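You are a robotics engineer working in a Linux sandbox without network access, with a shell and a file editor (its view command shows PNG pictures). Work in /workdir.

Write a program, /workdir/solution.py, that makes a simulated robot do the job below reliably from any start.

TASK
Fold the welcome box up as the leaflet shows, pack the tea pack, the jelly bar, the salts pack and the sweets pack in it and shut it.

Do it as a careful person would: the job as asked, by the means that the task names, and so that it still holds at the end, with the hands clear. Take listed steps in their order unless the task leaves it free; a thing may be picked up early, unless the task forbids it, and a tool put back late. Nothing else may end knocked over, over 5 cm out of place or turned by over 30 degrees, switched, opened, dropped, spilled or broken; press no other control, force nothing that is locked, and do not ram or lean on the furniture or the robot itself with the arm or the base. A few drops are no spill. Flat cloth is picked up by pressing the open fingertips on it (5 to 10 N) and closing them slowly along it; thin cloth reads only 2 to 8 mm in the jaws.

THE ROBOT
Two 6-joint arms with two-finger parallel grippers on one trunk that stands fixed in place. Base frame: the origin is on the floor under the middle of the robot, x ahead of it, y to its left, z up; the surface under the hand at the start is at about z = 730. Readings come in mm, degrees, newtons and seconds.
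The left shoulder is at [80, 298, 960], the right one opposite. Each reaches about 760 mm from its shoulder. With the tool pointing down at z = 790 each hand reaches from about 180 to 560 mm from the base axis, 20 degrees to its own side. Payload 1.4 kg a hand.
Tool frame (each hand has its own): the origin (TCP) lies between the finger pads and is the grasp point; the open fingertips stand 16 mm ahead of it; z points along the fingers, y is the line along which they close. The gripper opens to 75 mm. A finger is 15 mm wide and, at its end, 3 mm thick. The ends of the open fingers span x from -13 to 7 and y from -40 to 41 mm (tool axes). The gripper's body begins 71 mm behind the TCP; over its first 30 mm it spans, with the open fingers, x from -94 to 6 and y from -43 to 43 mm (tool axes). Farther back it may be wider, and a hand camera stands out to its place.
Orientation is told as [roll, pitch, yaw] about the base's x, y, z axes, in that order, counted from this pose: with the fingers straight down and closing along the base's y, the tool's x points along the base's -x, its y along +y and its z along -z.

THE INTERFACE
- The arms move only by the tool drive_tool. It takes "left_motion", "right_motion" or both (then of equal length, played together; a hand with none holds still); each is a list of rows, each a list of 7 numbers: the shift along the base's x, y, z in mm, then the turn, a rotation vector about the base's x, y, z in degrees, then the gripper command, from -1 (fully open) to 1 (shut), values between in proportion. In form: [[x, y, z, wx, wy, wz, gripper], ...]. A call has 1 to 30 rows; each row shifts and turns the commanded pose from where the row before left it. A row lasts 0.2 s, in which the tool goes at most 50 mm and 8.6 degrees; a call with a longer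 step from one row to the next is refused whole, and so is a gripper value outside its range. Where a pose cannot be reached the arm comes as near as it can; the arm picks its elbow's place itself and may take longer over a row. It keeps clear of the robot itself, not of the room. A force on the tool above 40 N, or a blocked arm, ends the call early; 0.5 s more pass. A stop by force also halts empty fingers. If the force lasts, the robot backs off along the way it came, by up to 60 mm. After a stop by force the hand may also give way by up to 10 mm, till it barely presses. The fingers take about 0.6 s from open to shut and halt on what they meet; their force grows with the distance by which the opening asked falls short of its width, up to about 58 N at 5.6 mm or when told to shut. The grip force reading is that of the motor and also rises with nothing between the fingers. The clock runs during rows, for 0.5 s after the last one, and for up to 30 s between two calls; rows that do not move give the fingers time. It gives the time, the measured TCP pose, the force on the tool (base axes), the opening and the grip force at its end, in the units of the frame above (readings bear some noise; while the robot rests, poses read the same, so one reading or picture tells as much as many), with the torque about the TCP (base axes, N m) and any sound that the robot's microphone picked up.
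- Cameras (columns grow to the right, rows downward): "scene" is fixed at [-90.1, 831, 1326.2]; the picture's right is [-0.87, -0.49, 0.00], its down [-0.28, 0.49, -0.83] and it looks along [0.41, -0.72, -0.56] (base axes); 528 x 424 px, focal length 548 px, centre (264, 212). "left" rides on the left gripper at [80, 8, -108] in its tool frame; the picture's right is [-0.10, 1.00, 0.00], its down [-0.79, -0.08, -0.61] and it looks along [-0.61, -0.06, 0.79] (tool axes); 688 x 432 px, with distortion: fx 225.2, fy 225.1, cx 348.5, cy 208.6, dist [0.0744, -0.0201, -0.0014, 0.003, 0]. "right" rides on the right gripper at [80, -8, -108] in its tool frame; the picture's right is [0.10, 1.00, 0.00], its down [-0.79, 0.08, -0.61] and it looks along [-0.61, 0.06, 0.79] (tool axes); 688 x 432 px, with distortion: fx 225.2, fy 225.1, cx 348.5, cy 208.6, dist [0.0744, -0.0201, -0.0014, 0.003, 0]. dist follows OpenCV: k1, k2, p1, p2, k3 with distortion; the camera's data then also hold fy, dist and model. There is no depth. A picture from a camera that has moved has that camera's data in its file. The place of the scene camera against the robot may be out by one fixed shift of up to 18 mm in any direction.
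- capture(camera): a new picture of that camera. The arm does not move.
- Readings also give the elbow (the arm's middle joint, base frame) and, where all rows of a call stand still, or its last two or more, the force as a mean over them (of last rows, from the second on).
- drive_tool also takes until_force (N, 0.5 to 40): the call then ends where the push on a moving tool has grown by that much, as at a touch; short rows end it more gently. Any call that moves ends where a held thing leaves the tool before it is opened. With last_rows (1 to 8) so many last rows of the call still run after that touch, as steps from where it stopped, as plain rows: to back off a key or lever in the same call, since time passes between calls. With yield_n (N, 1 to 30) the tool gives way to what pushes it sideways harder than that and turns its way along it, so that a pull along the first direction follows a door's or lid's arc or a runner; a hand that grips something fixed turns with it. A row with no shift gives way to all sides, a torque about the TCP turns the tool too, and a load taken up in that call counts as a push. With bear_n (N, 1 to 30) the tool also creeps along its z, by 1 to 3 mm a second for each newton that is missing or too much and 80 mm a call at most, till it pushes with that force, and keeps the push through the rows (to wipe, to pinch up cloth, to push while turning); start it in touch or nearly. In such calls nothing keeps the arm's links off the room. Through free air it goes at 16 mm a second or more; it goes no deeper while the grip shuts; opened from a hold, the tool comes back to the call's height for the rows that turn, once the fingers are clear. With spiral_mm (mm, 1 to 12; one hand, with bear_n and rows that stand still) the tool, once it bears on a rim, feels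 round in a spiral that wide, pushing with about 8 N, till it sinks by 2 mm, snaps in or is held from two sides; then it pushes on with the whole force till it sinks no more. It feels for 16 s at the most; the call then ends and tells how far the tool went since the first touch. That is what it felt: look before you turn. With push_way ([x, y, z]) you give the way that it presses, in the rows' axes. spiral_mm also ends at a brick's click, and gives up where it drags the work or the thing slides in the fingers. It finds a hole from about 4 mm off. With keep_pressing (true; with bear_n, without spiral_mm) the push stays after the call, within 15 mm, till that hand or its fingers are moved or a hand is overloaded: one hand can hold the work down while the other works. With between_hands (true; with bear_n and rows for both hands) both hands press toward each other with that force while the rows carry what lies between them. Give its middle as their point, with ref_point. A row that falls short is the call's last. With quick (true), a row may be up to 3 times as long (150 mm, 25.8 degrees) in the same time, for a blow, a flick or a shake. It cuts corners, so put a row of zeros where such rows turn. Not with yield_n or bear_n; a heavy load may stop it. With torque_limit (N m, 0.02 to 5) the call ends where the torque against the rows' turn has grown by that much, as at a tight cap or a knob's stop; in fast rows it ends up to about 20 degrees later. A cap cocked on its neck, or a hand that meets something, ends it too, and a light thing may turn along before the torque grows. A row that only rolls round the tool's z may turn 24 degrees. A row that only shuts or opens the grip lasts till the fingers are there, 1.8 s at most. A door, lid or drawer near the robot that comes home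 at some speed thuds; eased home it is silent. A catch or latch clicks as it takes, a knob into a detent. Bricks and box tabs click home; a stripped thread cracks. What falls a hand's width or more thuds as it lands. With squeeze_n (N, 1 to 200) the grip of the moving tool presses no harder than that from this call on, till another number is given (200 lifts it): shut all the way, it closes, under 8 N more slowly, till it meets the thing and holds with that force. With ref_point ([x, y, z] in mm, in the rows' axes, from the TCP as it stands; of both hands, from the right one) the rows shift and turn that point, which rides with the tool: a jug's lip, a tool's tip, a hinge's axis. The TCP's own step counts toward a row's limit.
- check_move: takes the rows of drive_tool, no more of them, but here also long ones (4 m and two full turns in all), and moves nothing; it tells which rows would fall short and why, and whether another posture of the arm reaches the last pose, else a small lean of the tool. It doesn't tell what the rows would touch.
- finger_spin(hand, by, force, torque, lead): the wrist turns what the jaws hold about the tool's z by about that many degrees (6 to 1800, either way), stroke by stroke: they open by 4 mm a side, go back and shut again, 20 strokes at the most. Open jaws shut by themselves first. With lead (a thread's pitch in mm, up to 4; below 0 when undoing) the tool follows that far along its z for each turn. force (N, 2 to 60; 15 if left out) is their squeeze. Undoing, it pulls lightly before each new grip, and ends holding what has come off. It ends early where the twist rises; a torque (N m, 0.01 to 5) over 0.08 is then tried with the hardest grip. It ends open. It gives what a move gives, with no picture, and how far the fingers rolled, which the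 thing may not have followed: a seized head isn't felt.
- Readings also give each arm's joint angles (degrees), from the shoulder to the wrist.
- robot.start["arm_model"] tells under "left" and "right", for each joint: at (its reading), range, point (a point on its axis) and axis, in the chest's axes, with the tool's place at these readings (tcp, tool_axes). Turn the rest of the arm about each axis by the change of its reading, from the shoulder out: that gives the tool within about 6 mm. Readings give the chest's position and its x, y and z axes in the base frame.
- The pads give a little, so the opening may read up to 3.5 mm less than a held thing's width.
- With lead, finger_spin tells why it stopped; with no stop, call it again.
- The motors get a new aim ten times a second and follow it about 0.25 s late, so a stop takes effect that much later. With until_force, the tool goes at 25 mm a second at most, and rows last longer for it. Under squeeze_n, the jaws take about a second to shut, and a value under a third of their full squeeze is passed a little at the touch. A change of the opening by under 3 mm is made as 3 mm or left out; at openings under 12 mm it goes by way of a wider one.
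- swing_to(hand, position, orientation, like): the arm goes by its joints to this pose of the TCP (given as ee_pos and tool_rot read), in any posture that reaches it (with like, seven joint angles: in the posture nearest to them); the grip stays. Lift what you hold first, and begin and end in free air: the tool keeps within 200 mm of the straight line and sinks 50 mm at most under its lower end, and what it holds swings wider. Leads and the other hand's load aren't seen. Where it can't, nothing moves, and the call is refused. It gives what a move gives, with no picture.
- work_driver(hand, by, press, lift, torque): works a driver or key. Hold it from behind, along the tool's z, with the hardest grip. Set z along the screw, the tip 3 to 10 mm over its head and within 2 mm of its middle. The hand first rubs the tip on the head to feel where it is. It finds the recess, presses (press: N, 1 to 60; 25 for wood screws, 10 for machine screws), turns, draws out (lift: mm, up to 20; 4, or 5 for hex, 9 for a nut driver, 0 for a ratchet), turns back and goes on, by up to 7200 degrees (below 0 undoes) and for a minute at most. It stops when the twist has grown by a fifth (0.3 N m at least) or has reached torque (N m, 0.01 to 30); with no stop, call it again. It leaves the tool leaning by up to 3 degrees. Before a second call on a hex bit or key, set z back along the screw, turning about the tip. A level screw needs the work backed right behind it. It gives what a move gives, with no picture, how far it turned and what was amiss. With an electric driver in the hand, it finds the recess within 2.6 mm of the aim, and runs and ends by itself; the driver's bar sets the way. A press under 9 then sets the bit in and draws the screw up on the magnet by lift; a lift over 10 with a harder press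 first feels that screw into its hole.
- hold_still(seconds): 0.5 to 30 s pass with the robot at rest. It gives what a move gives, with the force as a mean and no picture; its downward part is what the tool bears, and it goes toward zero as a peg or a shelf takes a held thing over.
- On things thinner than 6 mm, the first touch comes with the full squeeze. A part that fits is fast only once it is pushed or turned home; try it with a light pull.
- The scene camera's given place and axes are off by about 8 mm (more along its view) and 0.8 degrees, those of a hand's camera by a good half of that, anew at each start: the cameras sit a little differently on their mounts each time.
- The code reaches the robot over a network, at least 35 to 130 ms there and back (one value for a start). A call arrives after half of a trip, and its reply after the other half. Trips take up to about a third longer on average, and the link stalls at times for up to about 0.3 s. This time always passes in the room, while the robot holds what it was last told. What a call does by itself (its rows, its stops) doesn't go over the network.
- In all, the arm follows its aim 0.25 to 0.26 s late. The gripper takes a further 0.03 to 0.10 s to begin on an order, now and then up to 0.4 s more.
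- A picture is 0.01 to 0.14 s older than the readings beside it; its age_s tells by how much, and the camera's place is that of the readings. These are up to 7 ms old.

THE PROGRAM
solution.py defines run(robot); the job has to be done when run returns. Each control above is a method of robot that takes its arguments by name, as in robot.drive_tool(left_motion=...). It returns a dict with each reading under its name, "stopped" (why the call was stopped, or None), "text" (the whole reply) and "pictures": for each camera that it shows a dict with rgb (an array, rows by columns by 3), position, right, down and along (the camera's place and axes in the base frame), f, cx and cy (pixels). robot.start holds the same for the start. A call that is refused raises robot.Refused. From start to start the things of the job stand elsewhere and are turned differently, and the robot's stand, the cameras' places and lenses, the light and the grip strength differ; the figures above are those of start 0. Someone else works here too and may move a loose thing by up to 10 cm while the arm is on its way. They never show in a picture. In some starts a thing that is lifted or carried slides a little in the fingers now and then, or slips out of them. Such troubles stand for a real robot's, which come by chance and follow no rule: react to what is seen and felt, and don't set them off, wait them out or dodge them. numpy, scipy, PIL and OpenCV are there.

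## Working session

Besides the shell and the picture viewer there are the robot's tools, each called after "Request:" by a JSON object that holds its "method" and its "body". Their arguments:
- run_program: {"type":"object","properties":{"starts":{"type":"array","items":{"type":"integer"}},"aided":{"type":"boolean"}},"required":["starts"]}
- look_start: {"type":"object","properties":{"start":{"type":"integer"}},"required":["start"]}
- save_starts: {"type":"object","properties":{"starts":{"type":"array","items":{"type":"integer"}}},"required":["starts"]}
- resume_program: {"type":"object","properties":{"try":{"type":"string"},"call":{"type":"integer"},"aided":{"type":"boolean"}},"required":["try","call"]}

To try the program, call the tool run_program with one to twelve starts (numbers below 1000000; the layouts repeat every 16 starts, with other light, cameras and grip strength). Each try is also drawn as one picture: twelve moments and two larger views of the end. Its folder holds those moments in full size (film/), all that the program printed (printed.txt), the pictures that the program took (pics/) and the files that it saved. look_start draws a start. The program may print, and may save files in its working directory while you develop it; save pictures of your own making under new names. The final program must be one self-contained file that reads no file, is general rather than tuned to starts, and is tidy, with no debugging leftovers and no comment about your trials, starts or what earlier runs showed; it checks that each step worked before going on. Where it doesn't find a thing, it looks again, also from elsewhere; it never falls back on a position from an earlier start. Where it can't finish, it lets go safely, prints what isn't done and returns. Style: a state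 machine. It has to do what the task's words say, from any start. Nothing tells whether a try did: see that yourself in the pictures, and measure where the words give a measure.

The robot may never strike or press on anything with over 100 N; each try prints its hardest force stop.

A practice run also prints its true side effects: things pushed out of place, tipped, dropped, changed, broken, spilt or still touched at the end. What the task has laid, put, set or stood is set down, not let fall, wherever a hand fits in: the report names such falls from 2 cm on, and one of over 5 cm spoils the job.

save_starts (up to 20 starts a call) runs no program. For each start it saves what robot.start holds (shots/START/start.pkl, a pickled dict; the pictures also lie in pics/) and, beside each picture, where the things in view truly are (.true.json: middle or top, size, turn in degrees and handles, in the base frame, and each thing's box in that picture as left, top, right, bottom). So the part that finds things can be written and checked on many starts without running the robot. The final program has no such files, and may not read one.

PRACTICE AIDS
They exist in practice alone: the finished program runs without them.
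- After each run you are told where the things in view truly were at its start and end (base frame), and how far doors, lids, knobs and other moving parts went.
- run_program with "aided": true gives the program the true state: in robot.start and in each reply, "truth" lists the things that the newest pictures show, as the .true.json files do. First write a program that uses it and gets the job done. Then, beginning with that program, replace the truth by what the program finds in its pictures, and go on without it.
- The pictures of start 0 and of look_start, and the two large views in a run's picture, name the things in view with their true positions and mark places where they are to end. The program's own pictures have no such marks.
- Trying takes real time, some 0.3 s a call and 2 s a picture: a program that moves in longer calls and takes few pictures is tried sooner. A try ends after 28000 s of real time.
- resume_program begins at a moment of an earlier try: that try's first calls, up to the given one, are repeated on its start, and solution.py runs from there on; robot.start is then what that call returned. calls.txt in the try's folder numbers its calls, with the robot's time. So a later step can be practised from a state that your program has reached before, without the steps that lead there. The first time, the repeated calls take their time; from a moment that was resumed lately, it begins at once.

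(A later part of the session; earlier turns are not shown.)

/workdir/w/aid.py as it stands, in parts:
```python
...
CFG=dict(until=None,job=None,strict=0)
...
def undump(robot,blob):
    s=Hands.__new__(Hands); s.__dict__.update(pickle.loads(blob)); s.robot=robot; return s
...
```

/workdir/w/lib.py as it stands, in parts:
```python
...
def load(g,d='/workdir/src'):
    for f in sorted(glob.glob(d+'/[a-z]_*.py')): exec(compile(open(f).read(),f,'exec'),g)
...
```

```bash
cd /workdir; cat src/k_job.py src/e_things.py; cat w/aid.py; cat w/s.sh w/f.sh w/ed.py
```

```text
# ----------------------------------------------------------------------------- the job

class State(Enum):
    SURVEY = "finding the blank and the packs"
    CLEAR = "clearing the packs from around the blank"
    ALIGN = "sliding the blank into reach"
    BACK_WALL = "folding up the back wall"
    FRONT_WALL = "folding up the front wall"
    EARS = "folding in the ears"
    SIDE_WALLS = "folding up the side walls"
    LOCK = "locking the side walls"
    PACK = "packing"
    WINGS = "folding the lid's wings"
    LID = "shutting the lid"
    DONE = "done"


SURVEY_VIEWS = ((400, 170, 200), 0), ((270, 340, 220), 0), ((450, 320, 190), -90), ((330, 150, 200), -90)
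ANY_PLACE = list(product((340, 480), (-100, 40, 180), range(-180, 180, 30)))


class Job:
    """Each state looks at what is believed, does the next piece of its work, checks it and names the next state."""

    def __init__(self, robot):
        self.hands, self.packs = Hands(robot), all_packs()
        self.belief = self.hands.belief
        self.state, self.attempts = State.SURVEY, Counter()
        self.leaflet, self.flat_place = np.zeros((0, 2)), None
        self.locked, self.packed, self.calibrated = [], [], False

    def run(self):
        try:
            while self.state is not State.DONE:
                self.step()
        except Trouble as trouble:
            self.withdraw()
            states = list(State)
            print(f"Gave up: {trouble}. Not done:", "; ".join(state.value for state in states[states.index(self.state):-1]))

    def step(self):
        try:
            self.state = getattr(self, self.state.name.lower())()
        except (Interrupted, self.hands.robot.Refused) as reason:
            print(f"While {self.state.value}: {reason}")
            self.recover()

    def attempt(self, what, limit):
        self.attempts[what] += 1
        if self.attempts[what] > limit:
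            raise Trouble(f"{self.state.value} didn't work")

    # -- looking

    def inspect(self, *creases):
        """With both hands clear, find the carton and these folds anew."""
        hands = self.hands
        for view in (parked, beside):
            hands.move({side: view(hands, side, 60) for side in SIDES})
            x, y, _, yaw = self.belief.place
            near = list(product(x + vec(-60, 0, 60), y + vec(-60, 0, 60), yaw + vec(-20, 0, 20)))
            if hands.review([hands.picture(side) for side in SIDES], creases, near):
                break
        else:
            if not hands.review(self.view_from(*SURVEY_VIEWS[1]), [*creases, "back", "front", "lid"], ANY_PLACE):
                raise Trouble("the carton can't be made out")
        park(hands, *SIDES)

    def view_from(self, point, yaw):
        self.hands.move({side: Goal(point * vec(1, side, 1) + TABLE * Z, attitude(side * yaw), 0) for side in SIDES})
        return [self.hands.picture(side) for side in SIDES]

    def find_packs(self, packs):
        for view in SURVEY_VIEWS[1:]:
            if any(pack.place is None for pack in packs):
                pictures = self.view_from(*view)
                for pack in packs:
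                    pack.spot(pictures)
        if any(pack.place is None for pack in packs):
            raise Trouble("a pack can't be found")

    def angle(self, crease):
        return self.belief.angle(crease)

    def others(self, pack):
        return [other for other in self.packs if other is not pack and other.place is not None]

    def is_near(self, target, shift, twist):
        x, y, _, yaw = self.belief.place
        return np.hypot(x - target[0], y - target[1]) < shift and abs(wrap(yaw - target[2])) < twist

    def bring_to(self, target, shift=18, twist=7):
        """Slide the part-folded carton to where the hands can work on it."""
        for _ in range(3):
            if self.is_near(target, shift, twist):
                break
            flat = all(self.angle(("outer", side)) < 10 for side in SIDES)
            slide(self.hands, target, SIDE_SPOTS if flat else BASE_SPOTS)
            self.inspect()

    # -- going wrong

    def withdraw(self):
        """Let go and bring both hands clear."""
        hands = self.hands
        for side in SIDES:
            for _ in range(2):
                try:
                    goal = hands.here(side)
                    width = min(OPEN, hands.arms[side].width + 16)
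                    hands.move({side: goal.shifted(width=width)}, rest=1, squeeze_n=200)
                    back = -25 * goal.frame[:, 2] + 10 * Z
                    hands.move({side: [goal.shifted(back, width), goal.shifted(back + max(
                        TABLE + 120 - goal.point[2], 10) * Z + side * 20 * Y, width)]}, speed=90)
                    break
                except (Interrupted, hands.robot.Refused):
                    continue

    def recover(self):
        self.attempt("recovery", 12)
        self.withdraw()
        try:
            if self.state in (State.SURVEY, State.CLEAR, State.ALIGN):
                self.state = State.SURVEY
            else:
                self.inspect(*self.loose_creases())
        except (Interrupted, self.hands.robot.Refused):
            self.recover()

    def loose_creases(self):
        """The folds that the present state may have changed."""
        def pairs(*names):
            return [(name, side) for name in names for side in SIDES]

        if self.state in (State.BACK_WALL, State.FRONT_WALL, State.EARS):
            return ["back", "front", *pairs("front ear", "back ear", "wing")]
        if self.state in (State.SIDE_WALLS, State.LOCK):
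            return ["back", "front", *(crease for crease in pairs("outer", "top", "inner") if crease[1] not in self.locked)]
        return ["lid", "tuck", *pairs("wing")]

    # -- the states

    def survey(self):
        self.attempt("survey", 6)
        found = False
        for pack in self.packs:
            pack.place, pack.doubt = None, np.inf
        for index, view in enumerate(SURVEY_VIEWS):
            if index > 1 and found and all(pack.doubt < 5 for pack in self.packs):
                break
            pictures = self.view_from(*view)
            self.belief.note_floor(pictures)
            if found:
                self.hands.review(pictures)
            else:
                self.belief.loosen(100, 90)
                found = self.hands.review(pictures, (), ANY_PLACE, needed=0.5)
            self.leaflet = np.vstack([self.leaflet, *map(leaflet_points, pictures)])
            for pack in self.packs:
                pack.spot(pictures, pack.doubt)
        if not found:
            return State.SURVEY
        near = self.leaflet[np.abs(self.leaflet[:, 1]) < 295]
        room = np.min(near[:, 0] - np.sqrt(295 ** 2 - near[:, 1] ** 2), initial=380)
        self.flat_place = vec(np.clip(min(room, max(self.belief.place[0], 355)), 300, 380), 0, 4)
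        return State.CLEAR

    def swept(self):
        """Points of the table that the blank passes over, or where the hands work."""
        outline, start = np.vstack([EDGE_POINT[::3], *OUTLINES]), self.belief.place[[0, 1, 3]]
        shift, twist = self.flat_place[:2] - start[:2], wrap(self.flat_place[2] - start[2])
        shares = [(share, share * (abs(twist) <= 30)) for share in np.linspace(0, 1, 6)] + [(1, share) for share in np.linspace(0, 1, 12)]
        points = [(outline @ turn((start[2] + turned * twist) * Z).T)[:, :2] + start[:2] + shifted * shift for shifted, turned in shares]
        return np.vstack(points + [np.array(list(product(range(190, 531, 20), range(-250, 251, 20))))])

    def clear(self):
        self.find_packs(self.packs)
        blocked = self.swept()
        for pack in self.packs:
            if pack.distance(blocked) < 22:
                self.attempt(("clear", pack.name), 5)
                set_aside(self.hands, pack, self.others(pack), np.vstack([blocked, self.leaflet]))
                return State.CLEAR
        return State.ALIGN

    def align(self):
        hands = self.hands
        if not self.is_near(self.flat_place, 16, 6):
            self.attempt("align", 9)
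            hands.move({side: hands.here(side).shifted(max(TABLE + 110 - hands.here(side).point[2], 0) * Z) for side in SIDES})
            slide(hands, self.flat_place, FLAT_SPOTS)
            x, y, _, yaw = self.belief.place
            near = list(product(x + vec(-50, 0, 50), y + vec(-50, 0, 50), yaw + vec(-30, 0, 30)))
            return State.ALIGN if hands.review(self.view_from((340, 170, 180), 0), (), near, 0.45) else State.SURVEY
        for point, frame in (((0, 130, 150), attitude()), ((0, 135, 70), attitude(-90, 0, 0, 15)), ((10, 95, 50), attitude(0, 25, 0, 20))):
            hands.move({side: hands.at(side, point, frame, OPEN) for side in SIDES})
            for side in SIDES:
                hands.look(side)
        park(hands, *SIDES)
        return State.BACK_WALL

    def working_hand(self, what):
        return LEFT if self.attempts[what] in (3, 4) else RIGHT

    def back_wall(self):
        hands, wall = self.hands, self.angle("back")
        if wall > 66:
            return State.FRONT_WALL
        self.attempt("back wall", 5)
        side = self.working_hand("back wall")
        if wall < 22:
            self.bring_to(self.flat_place * (1, 1, -side), 25, 10)
            lift_by_ear(hands, side, BACK, 44)
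            wall, ear = 42, 33
        else:
            ear = self.angle(("back ear", side))
            pinch_ear(hands, side, BACK, wall, ear)
        bend_over(hands, side, BACK, wall, ear, vec(395, 0, -18 * side), vec(385, 0, 15))
        self.inspect("back", ("back ear", side), ("wing", side))
        return State.BACK_WALL

    def front_wall(self):
        hands, wall = self.hands, self.angle("front")
        if wall > 68:
            return State.EARS
        self.attempt("front wall", 6)
        side = RIGHT
        if wall < 30:
            self.bring_to(vec(385, 0, 15))
            tip_up_front(hands, side)
        else:
            self.bring_to(vec(408, 0, -3), 22, 9)
            wall, ear = wall + 8, self.angle(("front ear", side))
            pinch_ear(hands, side, FRONT, wall, ear)
            bend_over(hands, side, FRONT, wall, ear, vec(370, 0, -12), HOME)
        self.inspect("front", "back", ("front ear", side))
        return State.FRONT_WALL

    def ears(self):
        hands = self.hands
        for side in (RIGHT, LEFT):
            ends = [end for end in (BACK, FRONT) if self.angle((EAR_NAME[end], side)) < 62]
            if ends:
                self.attempt(("ears", side), 4)
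                self.bring_to(HOME)
                hold_down(hands, -side)
                hands.look(side)
                for end in ends:
                    fold_ear(hands, side, end)
                park(hands, side)
                let_go(hands, -side)
                self.inspect("back", "front", *((name, side) for name in EAR_NAME.values()))
                return State.EARS
        return State.SIDE_WALLS

    def side_walls(self):
        hands = self.hands
        for side in (LEFT, RIGHT):
            if self.angle(("outer", side)) < 22:
                self.attempt(("side wall", side), 4)
                self.bring_to(HOME, 22, 9)
                hold_down(hands, -side, out=4)
                raise_side(hands, side)
                park(hands, side)
                let_go(hands, -side)
                self.inspect(("outer", side), "back", "front")
                return State.SIDE_WALLS
        return State.LOCK

    def lock(self):
        hands = self.hands
        if len(self.locked) == 2:
            return State.PACK
        side = LEFT if self.locked else RIGHT
        self.attempt(("lock", side), 4)
        self.bring_to(HOME, 25, 10)
        if self.locked:
            clamp_side_wall(hands, -side)
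        else:
            stand_front(hands, side)
            stand_back(hands, -side)
            release_front(hands, side)
        hands.look(side)
        if self.angle(("outer", side)) < 22:
            raise_side(hands, side)
        roll_side(hands, side)
        if press_home(hands, side):
            self.locked.append(side)
            for crease in ("outer", "top", "inner", "front ear", "back ear"):
                self.belief.expect((crease, side), 90, 1)
        release_pinch(hands, side)
        release_pinch(hands, -side)
        self.inspect(*self.loose_creases())
        return State.LOCK

    def pack(self):
        hands = self.hands
        if len(self.packed) == len(self.packs):
            return State.WINGS
        pack = self.packs[len(self.packed)]
        self.attempt(("pack", pack.name), 7)
        if not self.packed:
            self.bring_to(HOME, 25, 10)
        self.find_packs([pack])
        park(hands, *SIDES)
        others = [other for other in self.others(pack) if other not in self.packed]
        grip = pick(hands, pack, others, final=True)
        if grip is None:
            set_aside(hands, pack, others, np.vstack([self.belief.place[:2], self.leaflet]))
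        else:
            stow(hands, pack, grip)
            self.packed.append(pack)
            self.inspect()
        return State.PACK

    def wings(self):
        wings = [("wing", side) for side in SIDES]
        least = min(map(self.angle, wings))
        if least > 84:
            return State.LID
        self.attempt("wings", 5)
        if least < 40:
            roll_wings(self.hands)
        else:
            flatten_wings(self.hands)
        self.inspect("lid", *wings)
        return State.WINGS

    def lid(self):
        if self.angle("lid") > 84:
            return State.DONE
        self.attempt("lid", 1)
        shut_lid(self.hands, RIGHT)
        self.inspect("lid", "tuck")
        return State.LID


def run(robot):
    Job(robot).run()


# ----------------------------------------------------------------------------- the packs and the leaflet

PACK_HEIGHT = 17.0
COMPASS = np.array([(cosd(angle), sind(angle)) for angle in range(0, 360, 15)])


def patches(mask):
    solid = ndimage.binary_closing(ndimage.binary_opening(mask, np.ones((2, 2))), np.ones((5, 5)))
    labels, count = ndimage.label(solid)
    areas = np.bincount(labels.ravel())
    return [labels == label for label in range(1, count + 1) if 70 < areas[label] < 30000]


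class Pack:
    """A pack: its look, where it was last seen (x, y, yaw), and how and where it goes into the carton."""

    def __init__(self, name, size, hues, saturation, side, lengthwise, berth, offset, pitch, lean):
        self.name, self.size, self.hues, self.saturation = name, vec(*size), hues, saturation
        self.side, self.lengthwise, self.berth = side, lengthwise, berth
        self.offset, self.pitch, self.lean = offset, pitch, lean
        self.place, self.doubt = None, np.inf

    def corners(self, place, heights=(0,)):
        return np.array([turn(place[2] * Z) @ vec(*(self.size / 2 * signs), TABLE + z) + vec(*place[:2], 0)
                         for z in heights for signs in product(SIDES, SIDES)])

    def distance(self, points):
        """Level distance of the nearest of these points from the pack."""
        local = (np.array(points)[:, :2] - self.place[:2]) @ turn(self.place[2] * Z)[:2, :2]
        return np.linalg.norm(np.maximum(np.abs(local) - self.size / 2, 0), axis=1).min()

    def blobs(self, picture):
        """The patches of the pack's colour, each with the heights of the corners that bound it: whole, and its bright top."""
        hue, saturation, value = np.moveaxis(cv2.cvtColor(picture.rgb / 255, cv2.COLOR_RGB2HSV), -1, 0)
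        mask = (hue > self.hues[0]) & (hue < self.hues[1]) & (saturation > self.saturation) & (saturation * value > 0.06)
        for whole in patches(mask):
            top = whole & mask & (value > 0.72 * np.percentile(value[whole], 60))
            for patch, heights in [(whole, (0, PACK_HEIGHT))] + [(patch, (PACK_HEIGHT,)) for patch in patches(top)]:
                yield np.argwhere(patch)[:, ::-1], heights

    def find(self, picture):
        """Fit the pack's shape to the patches of its colour; returns its place and the doubt about it in mm."""
        best = None, np.inf
        for pixels, heights in self.blobs(picture):
            middle = picture.on_level(pixels.mean(axis=0), TABLE + PACK_HEIGHT)[0]
            if not (130 < middle[0] < 760 and abs(middle[1]) < 660):
                continue
            extent, scale = (pixels @ COMPASS.T).max(axis=0) + 0.5, np.linalg.norm(picture.slopes(middle)[:, :2], -2)
            for yaw in (0, 60, 120):
                fit = least_squares(lambda place: (picture.project(self.corners(place, heights)) @ COMPASS.T).max(axis=0) - extent,
                                    vec(*middle[:2], yaw), diff_step=1e-4, max_nfev=12)
                doubt = (np.sqrt(np.mean(fit.fun ** 2)) + 0.5) / scale
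                if doubt < min(best[1], 9):
                    best = fit.x, doubt
        return best

    def spot(self, pictures, doubt_limit=np.inf):
        """Look for the pack anew in these pictures; False if none shows it well enough."""
        place, doubt = min((self.find(picture) for picture in pictures), key=lambda found: found[1])
        if doubt < doubt_limit:
            before = 0 if self.place is None else self.place[2]
            self.place, self.doubt = vec(*place[:2], before + wrap(place[2] - before, 180)), doubt
        return doubt < doubt_limit


def all_packs():
    """In the order of packing."""
    return [Pack("jelly bar", (72, 30), (295, 352), 0.2, LEFT, False, (4, 9.5), 0, 30, 0),
            Pack("tea pack", (68, 42), (80, 135), 0.2, LEFT, False, (4, 52), 0, 30, -6),
            Pack("sweets pack", (56, 36), (45, 66), 0.3, RIGHT, True, (-19, 43), 8, 24, -3),
            Pack("salts pack", (62, 40), (188, 225), 0.22, RIGHT, True, (25, 43), -8, 35, -6)]


def leaflet_points(picture):
    """Points of the table that the white leaflet stands on or hides."""
    top, bottom = picture.rgb.max(axis=-1), picture.rgb.min(axis=-1)
    white = cv2.morphologyEx(((bottom > 115) & (bottom > 0.83 * top)).astype(np.uint8), cv2.MORPH_OPEN, np.ones((3, 3)))
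    labels = ndimage.label(white)[0]
    large = white * (np.bincount(labels.ravel())[labels] > 250)
    pixels = np.argwhere(large[::2, ::2])[:, ::-1] * 2
    points = picture.on_level(np.vstack([pixels, (0, 0)]), TABLE)[:-1, :2]
    return np.unique(np.round(points[(points[:, 0] > 450) & (points[:, 0] < 850) & (np.abs(points[:, 1]) < 520)] / 8) * 8, axis=0)
"""dev wrapper: logging, truth, checkpoints"""
import sys; sys.path.insert(0,'/workdir/w')
from lib import *
import builtins,re,traceback
def short(n):
    w=n.replace('welcome box ','').split(); return ''.join(x[0] for x in w).upper() if len(w)>1 or w[0]!='lid' else 'LID'
def fm(v): return '('+' '.join(f'{round(x)}' for x in v)+')'
def cname(n):
    return {'front':'FW','back':'BW','lid':'LID','tuck':'TF'}[n] if isinstance(n,str) else 'LR'[n[1]<0]+{'front ear':'FE','back ear':'BE','wing':'LW','outer':'OW','top':'WT','inner':'IW'}[n[0]]
class Spy:
    def __init__(s,robot):
        s.r=robot; s.start=robot.start; s.Refused=robot.Refused; s.n=0; s.T={}; s.now=[]; s.t=0; s.note(robot.start)
    def note(s,r):
        s.t=r.get('time_s',s.t)
        if r.get('truth'):
            s.now=r['truth']
            for t in r['truth']: s.T[t['name']]=t
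    def __getattr__(s,k):
        f=getattr(s.r,k)
        def g(**kw):
            try: r=f(**kw)
            finally: s.n+=1
            s.note(r); s.last=r; return r
        return g
    def A(s,T=None): return {short(t['name']):t['now'] for t in (s.now if T is None else T) if 'now' in t}
    def ang(s):
        b=s.T.get('welcome box')
        if not b: return ''
        return f"B{fm(np.array(b['centre'])-(0,0,731))}{wrap(b['yaw']+90):.0f}"+(f"/{b['tilt']}" if b['tilt'] else '')+' '+' '.join(f"{k}={v:.0f}" for k,v in sorted(s.A().items()) if abs(v)>2.5)
def where():
    f=sys._getframe(2)
    while f.f_code.co_filename.endswith(('d_motion.py','aid.py')) or f.f_code.co_name[0]=='<': f=f.f_back
    return f'{f.f_code.co_name}:{f.f_lineno}'
_drive,_look,_picture,_review,_step,_spot,_inspect=Hands.drive,Hands.look,Hands.picture,Hands.review,Job.step,Pack.spot,Job.inspect
CFG=dict(until=None,job=None,strict=0)
def drive(s,rows,opt):
    goals=dict(s.goal); c=s.clicks
    nt=s.note; first=[]
    def note(r):
        nt(r)
        if not first:
            first.append(r); first.append(' | '.join(f"{NAME[h][0]}{fm(s.point(h))} e{fm(s.miss(h))} F{fm(s.arms[h].force)}"+(f" w{s.arms[h].width:.1f}" if 0.5<s.arms[h].width<74 else '') for h in rows)+' '+s.robot.ang())
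        return r
    s.note=note
    try: ok=_drive(s,rows,opt)
    finally: del s.note
    r=first[0]
    print(' ',s.robot.n,where(),first[1],r.get('heard',''))
    if not ok: print('!!',s.robot.n,where(),(r['stopped'] or '')[:70],*(fm(r[NAME[h]+'_contact_force']) for h in SIDES),' '.join(l[l.find('row'):][:130] for l in r['text'].split('\n') if 'out of reach' in l))
    return ok
def picture(s,side):
    p=_picture(s,side); n=p.n=s.robot.n; p.truth=s.robot.now
    pickle.dump(dict(side=side,state=dump(s),truth=s.robot.now,where=where(),data={k:v for k,v in s.robot.last['pictures'][NAME[side]].items()}),open(f'p{n:03d}.pkl','wb'))
    return p
def perr(s):
    t=s.robot.T.get('welcome box'); b=s.belief
    return fm(np.r_[b.place[:2]-t['centre'][:2],wrap(b.place[3]-t['yaw']-90)]) if t else ''
def look(s,side):
    p0=s.here(side).point; p=_look(s,side); b=s.belief
    cv2.imwrite(f'o{p.n:03d}.jpg',overlay(b,p,f'{p.n} {NAME[side]}')[...,::-1]); A=s.robot.A()
    print(' ',p.n,where(),'look',NAME[side][0],'d',fm(s.here(side).point-p0),'err',perr(s),' '.join(f'{cname(n)}~{b.angle(n):.0f}/{A[cname(n)]:.0f}' for n in CREASES if cname(n) in A and abs(b.angle(n)-A[cname(n)])>4))
    return p
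def review(s,pictures,creases=(),places=None,needed=.3):
    pickle.dump(dict(state=dump(s),pics=[p.n for p in pictures],creases=creases,places=places,needed=needed),open(f'r{pictures[0].n:03d}.pkl','wb'))
    ok=_review(s,pictures,creases,places,needed); b=s.belief; A={}
    for p in pictures: cv2.imwrite(f'o{p.n:03d}.jpg',overlay(b,p,f'{p.n} {NAME[p.side]}')[...,::-1]); A.update(s.robot.A(p.truth))
    print('=',pictures[0].n,'review',f'{b.agreement:.2f}','' if ok else 'LOST','err',perr(s),' '.join(f"{cname(n)}~{b.angle(n):.0f}/{A.get(cname(n),np.nan):.0f}" for n in CREASES if n in creases and max(abs(b.angle(n)),abs(A.get(cname(n),0)))>3 or abs(b.angle(n)-A.get(cname(n),b.angle(n)))>6))
    return ok
def spot(s,pictures,*a):
    ok=_spot(s,pictures,*a); t=CFG['job'].hands.robot.T.get(s.name)
    if ok or not a: print('  spot',s.name[:3],*((fm(s.place),f'{s.doubt:.1f}','err',fm(np.r_[s.place[:2]-t['centre'][:2],wrap(s.place[2]-t['yaw'],180)]) if t else '') if ok else ['none']))
    return ok
def step(s):
    r=s.hands.robot; CFG['job']=s
    pickle.dump(dict(job=dumpjob(s),n=r.n,t=r.t,T=r.T),open(f'mark_{r.n}.pkl','wb')); n=r.n; st=s.state
    if CFG['until'] and s.state.name==CFG['until']: s.state=State.DONE; return
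    if CFG['strict'] and s.attempts['recovery']>=CFG['strict']: s.state=State.DONE; return
    _step(s)
    if r.n>n: print('#',st.name,f'{n}-{r.n} t={r.t:.0f}',r.ang())
Hands.drive,Hands.look,Hands.picture,Hands.review,Job.step,Pack.spot=drive,look,picture,review,step,spot
def dump(s): return pickle.dumps({k:v for k,v in s.__dict__.items() if k not in('robot','reply','note')})
def undump(robot,blob):
    s=Hands.__new__(Hands); s.__dict__.update(pickle.loads(blob)); s.robot=robot; return s
def dumpjob(j): return dump(j.hands),pickle.dumps({k:v for k,v in j.__dict__.items() if k not in('hands','belief')})
def resume(robot,run,n):
    m=pickle.load(open(glob.glob(f'/workdir/runs/{run}*/mark_{n}.pkl')[0],'rb')); robot.n=m['n']; robot.T={**m['T'],**robot.T}
    j=Job(robot); j.hands=undump(robot,m['job'][0]); j.belief=j.hands.belief; j.__dict__.update(pickle.loads(m['job'][1])); CFG['job']=j; return j
def main(f):
    def run(robot):
        o=open('out.txt','w',buffering=1); p=builtins.print
        builtins.print=lambda *a,**k: p(*a,**{**k,'file':o})
        try: f(Spy(robot))
        except Exception: print('EXC',traceback.format_exc())
        builtins.print=p
    return run
#!/bin/bash
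# s.sh run [regex] [cols]: summary lines of each start
for f in $(ls -v /workdir/runs/$1*/out.txt); do echo "== $(basename $(dirname $f))"; grep -E "${2:-^[^ =]}" $f | cut -c1-${3:-170}; done; date +%H:%M
#!/bin/bash
# f.sh run a b [cols]: log lines of calls a..b
awk -v a=$2 -v b=$3 '/^  spot/ && on {print} /^(  |!! )[0-9]/ {n=($1=="!!")?$2:$1; on=(n>=a && n<=b); if(on) print}' /workdir/runs/$1/out.txt | sed -E "s/ ($5)=-?[0-9]+//g; s/ +$//" | cut -c1-${4:-150}; echo
import re
def sub(f,a,b,n=1):
    p='/workdir/src/'+[x for x in __import__('os').listdir('/workdir/src') if x.startswith(f+'_')][0]; s=open(p).read()
    assert s.count(a)>=1,('missing',f,a[:60]); assert n==0 or s.count(a)==n,('count',f,a[:60],s.count(a)); open(p,'w').write(s.replace(a,b))
def func(f,name,new):
    """replace a def (top level or method) by new text"""
    p='/workdir/src/'+[x for x in __import__('os').listdir('/workdir/src') if x.startswith(f+'_')][0]; L=open(p).read().split('\n')
    i=[k for k,l in enumerate(L) if re.match(r'\s{0,4}def '+name+r'\(',l)]; assert len(i)==1,(name,i); i=i[0]; ind=len(L[i])-len(L[i].lstrip()); j=i+1
    while j<len(L) and (not L[j].strip() or len(L[j])-len(L[j].lstrip())>ind): j+=1
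    if new:
        while not L[j-1].strip(): j-=1
    open(p,'w').write('\n'.join(L[:i]+(new.strip('\n').split('\n') if new else [])+L[j:]))
```

```bash
cd /workdir; cat w/lib.py | head -40; cat >> w/aid.py <<'EOF'
def auto(robot,runs='*'):
    """fresh job, or the checkpoint whose time matches the resumed moment"""
    t=robot.start['time_s']
    if t<1: return Job(robot)
    best=None
    for f in glob.glob(f'/workdir/runs/{runs}*/mark_*.pkl'):
        m=pickle.load(open(f,'rb'))
        d=abs(m['t']-t)
        if d<40:
            a=pickle.loads(m['job'][0])['arms']; d=d*.2+sum(np.abs(a[s].joints-np.array(robot.start[NAME[s]+'_joint angles'])[JOINTS]).sum() for s in SIDES)
            if best is None or d<best[0]: best=(d,f,m)
    print('resume',best[:2]); m=best[2]; robot.n=m['n']; robot.T={**m['T'],**robot.T}
    j=Job(robot); j.hands=undump(robot,m['job'][0]); j.belief=j.hands.belief; j.__dict__.update(pickle.loads(m['job'][1])); CFG['job']=j; return j
EOF
cat > w/go.sh <<'EOF'
#!/bin/bash
# go.sh UNTIL [strict] [runs-glob] [extra]
cat > /workdir/solution.py <<EOT
import sys; sys.path.insert(0,'/workdir/w')
from aid import *
@main
def run(robot):
    CFG.update(until='$1',strict=${2:-0})
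    job=auto(robot,'${3:-}')
    job.attempts['recovery']=0
    $4
    job.run()
EOT
EOF
bash w/go.sh PACK 2 077; cat solution.py; ls runs | tail -5
```

```text
import glob,os,sys,pickle,time
import numpy as np
np.set_printoptions(precision=1,suppress=True,linewidth=170)
def load(g,d='/workdir/src'):
    for f in sorted(glob.glob(d+'/[a-z]_*.py')): exec(compile(open(f).read(),f,'exec'),g)
load(globals())
def overlay(b,pic,name=None,zoom=1,allp=False):
    im=cv2.resize(np.clip(pic.rgb,0,255).astype(np.uint8),None,fx=zoom,fy=zoom,interpolation=cv2.INTER_CUBIC)
    pa,pts,al,ou,hid=b.visible_edges(pic,b.frames)
    for p,h in zip(pic.project(pts),hid): cv2.circle(im,tuple(np.round((p+.5)*zoom-.5).astype(int)),0 if zoom==1 else 1,(255,0,0) if h else (0,255,255),-1)
    if name: cv2.putText(im,name,(4,14),0,0.5,(255,255,0))
    return im
def sheet(ims,cols,f='/workdir/w/t.png',sc=1):
    ims=[cv2.resize(i,None,fx=sc,fy=sc,interpolation=cv2.INTER_AREA) for i in ims]
    ims=ims+[0*ims[0]]*(-len(ims)%cols)
    cv2.imwrite(f,np.vstack([np.hstack(ims[i:i+cols]) for i in range(0,len(ims),cols)])[...,::-1])
import sys; sys.path.insert(0,'/workdir/w')
from aid import *
@main
def run(robot):
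    CFG.update(until='PACK',strict=2)
    job=auto(robot,'077')
    job.attempts['recovery']=0
    
    job.run()
076_start10
077_start0
077_start1
077_start10
077_start7
```

Request:
{"method": "resume_program", "body": {"try": "077_start0", "call": 277, "aided": true}}

```text
start 0: the program ran to its end; ended at 812 s after 242 calls; force stops 1, the hardest at 43 N; side effects: none; picture: runs/078_start0/film.png
truly, at the start (base frame, mm): welcome box middle [411.0, 125.0, 731.0], turned -92.0 degrees; tea pack middle [513.0, 364.0, 738.0], turned 137.0 degrees; welcome box inside top [415.0, 125.0, 732.0], turned -92.0 degrees; jelly bar middle [364.0, 502.0, 738.0], turned -44.0 degrees; salts pack middle [617.0, -112.0, 738.0], turned -129.0 degrees; sweets pack middle [275.0, -58.0, 738.0], turned 57.0 degrees; welcome box right front ear middle [323.0, 13.0, 731.0], turned to -0.0 degrees (shut 90.0, open 0.0); welcome box right wall top middle [405.0, -28.0, 731.0], turned to 0.0 degrees (shut 90.0, open 0.0); welcome box right outer wall middle [406.0, 3.0, 731.0], turned to 0.0 degrees (shut 90.0, open 0.0); welcome box right inner wall middle [403.0, -58.0, 731.0], turned to 0.0 degrees (shut 90.0, open 0.0); welcome box front wall middle [327.0, 128.0, 731.0], turned to 0.0 degrees (shut 90.0, open 0.0); welcome box left front ear middle [333.0, 244.0, 731.0], turned to -0.0 degrees (shut 90.0, open 0.0); welcome box left wall top middle [417.0, 277.0, 731.0], turned to 0.0 degrees (shut 90.0, open 0.0); welcome box left outer wall middle [416.0, 247.0, 731.0], turned to -0.0 degrees (shut 90.0, open 0.0); welcome box left inner wall middle [419.0, 308.0, 731.0], turned to 0.0 degrees (shut 90.0, open 0.0); welcome box right back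 ear middle [489.0, 6.0, 731.0], turned to 0.0 degrees (shut 90.0, open 0.0)
truly, at the end (base frame, mm): welcome box middle [385.0, 3.0, 731.0], turned -92.0 degrees; tea pack middle [486.0, 408.0, 738.0], turned 180.0 degrees; welcome box inside top [389.0, 3.0, 732.0], turned -92.0 degrees; jelly bar middle [364.0, 502.0, 738.0], turned -44.0 degrees; salts pack middle [486.0, -332.0, 738.0], turned -111.0 degrees; sweets pack middle [367.0, -334.0, 738.0], turned 70.0 degrees; welcome box left inner wall middle [391.0, 185.0, 747.0], turned to 0.1 degrees (shut 90.0, open 0.0); welcome box right inner wall middle [381.0, -137.0, 778.0], turned to 66.8 degrees (shut 90.0, open 0.0); welcome box left wall top middle [390.0, 155.0, 742.0], turned to 0.4 degrees (shut 90.0, open 0.0); welcome box right wall top middle [380.0, -146.0, 751.0], turned to 27.5 degrees (shut 90.0, open 0.0); welcome box left lid wing middle [465.0, 107.0, 843.0], turned to -0.4 degrees (shut 90.0, open 0.0); welcome box right lid wing middle [462.0, -105.0, 842.0], turned to -11.7 degrees (shut 90.0, open 0.0); welcome box left front ear middle [351.0, 105.0, 761.0], turned to 65.5 degrees (shut 90.0, open 0.0); welcome box left outer wall middle [389.0, 125.0, 736.0], turned to 10.3 degrees (shut 90.0, open 0.0); welcome box right front ear middle [346.0, -91.0, 761.0], turned to 80.8 degrees (shut 90.0, open 0.0); welcome box right outer wall middle [381.0, -117.0, 740.0], turned to 18.4 degrees (shut 90.0, open 0.0)
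truly, parts that move: welcome box right front ear turns from 90 (shut) to 0 (open) degrees: -0 at the start, -4.8 to 145.1 on the way, 80.8 at the end; welcome box right wall top turns from 90 (shut) to 0 (open) degrees: 0 at the start, -0.7 to 63.5 on the way, 27.5 at the end; welcome box right outer wall turns from 90 (shut) to 0 (open) degrees: 0 at the start, -2.7 to 92.9 on the way, 18.4 at the end; welcome box right inner wall turns from 90 (shut) to 0 (open) degrees: 0 at the start, -0.5 to 124.1 on the way, 66.8 at the end; welcome box front wall turns from 90 (shut) to 0 (open) degrees: 0 at the start, 0 to 141.5 on the way, 81.9 at the end; welcome box left front ear turns from 90 (shut) to 0 (open) degrees: -0 at the start, -4.2 to 148.9 on the way, 65.5 at the end; welcome box left wall top turns from 90 (shut) to 0 (open) degrees: 0 at the start, -0.3 to 6.1 on the way, 0.4 at the end; welcome box left outer wall turns from 90 (shut) to 0 (open) degrees: -0 at the start, -0 to 81.7 on the way, 10.3 at the end
```

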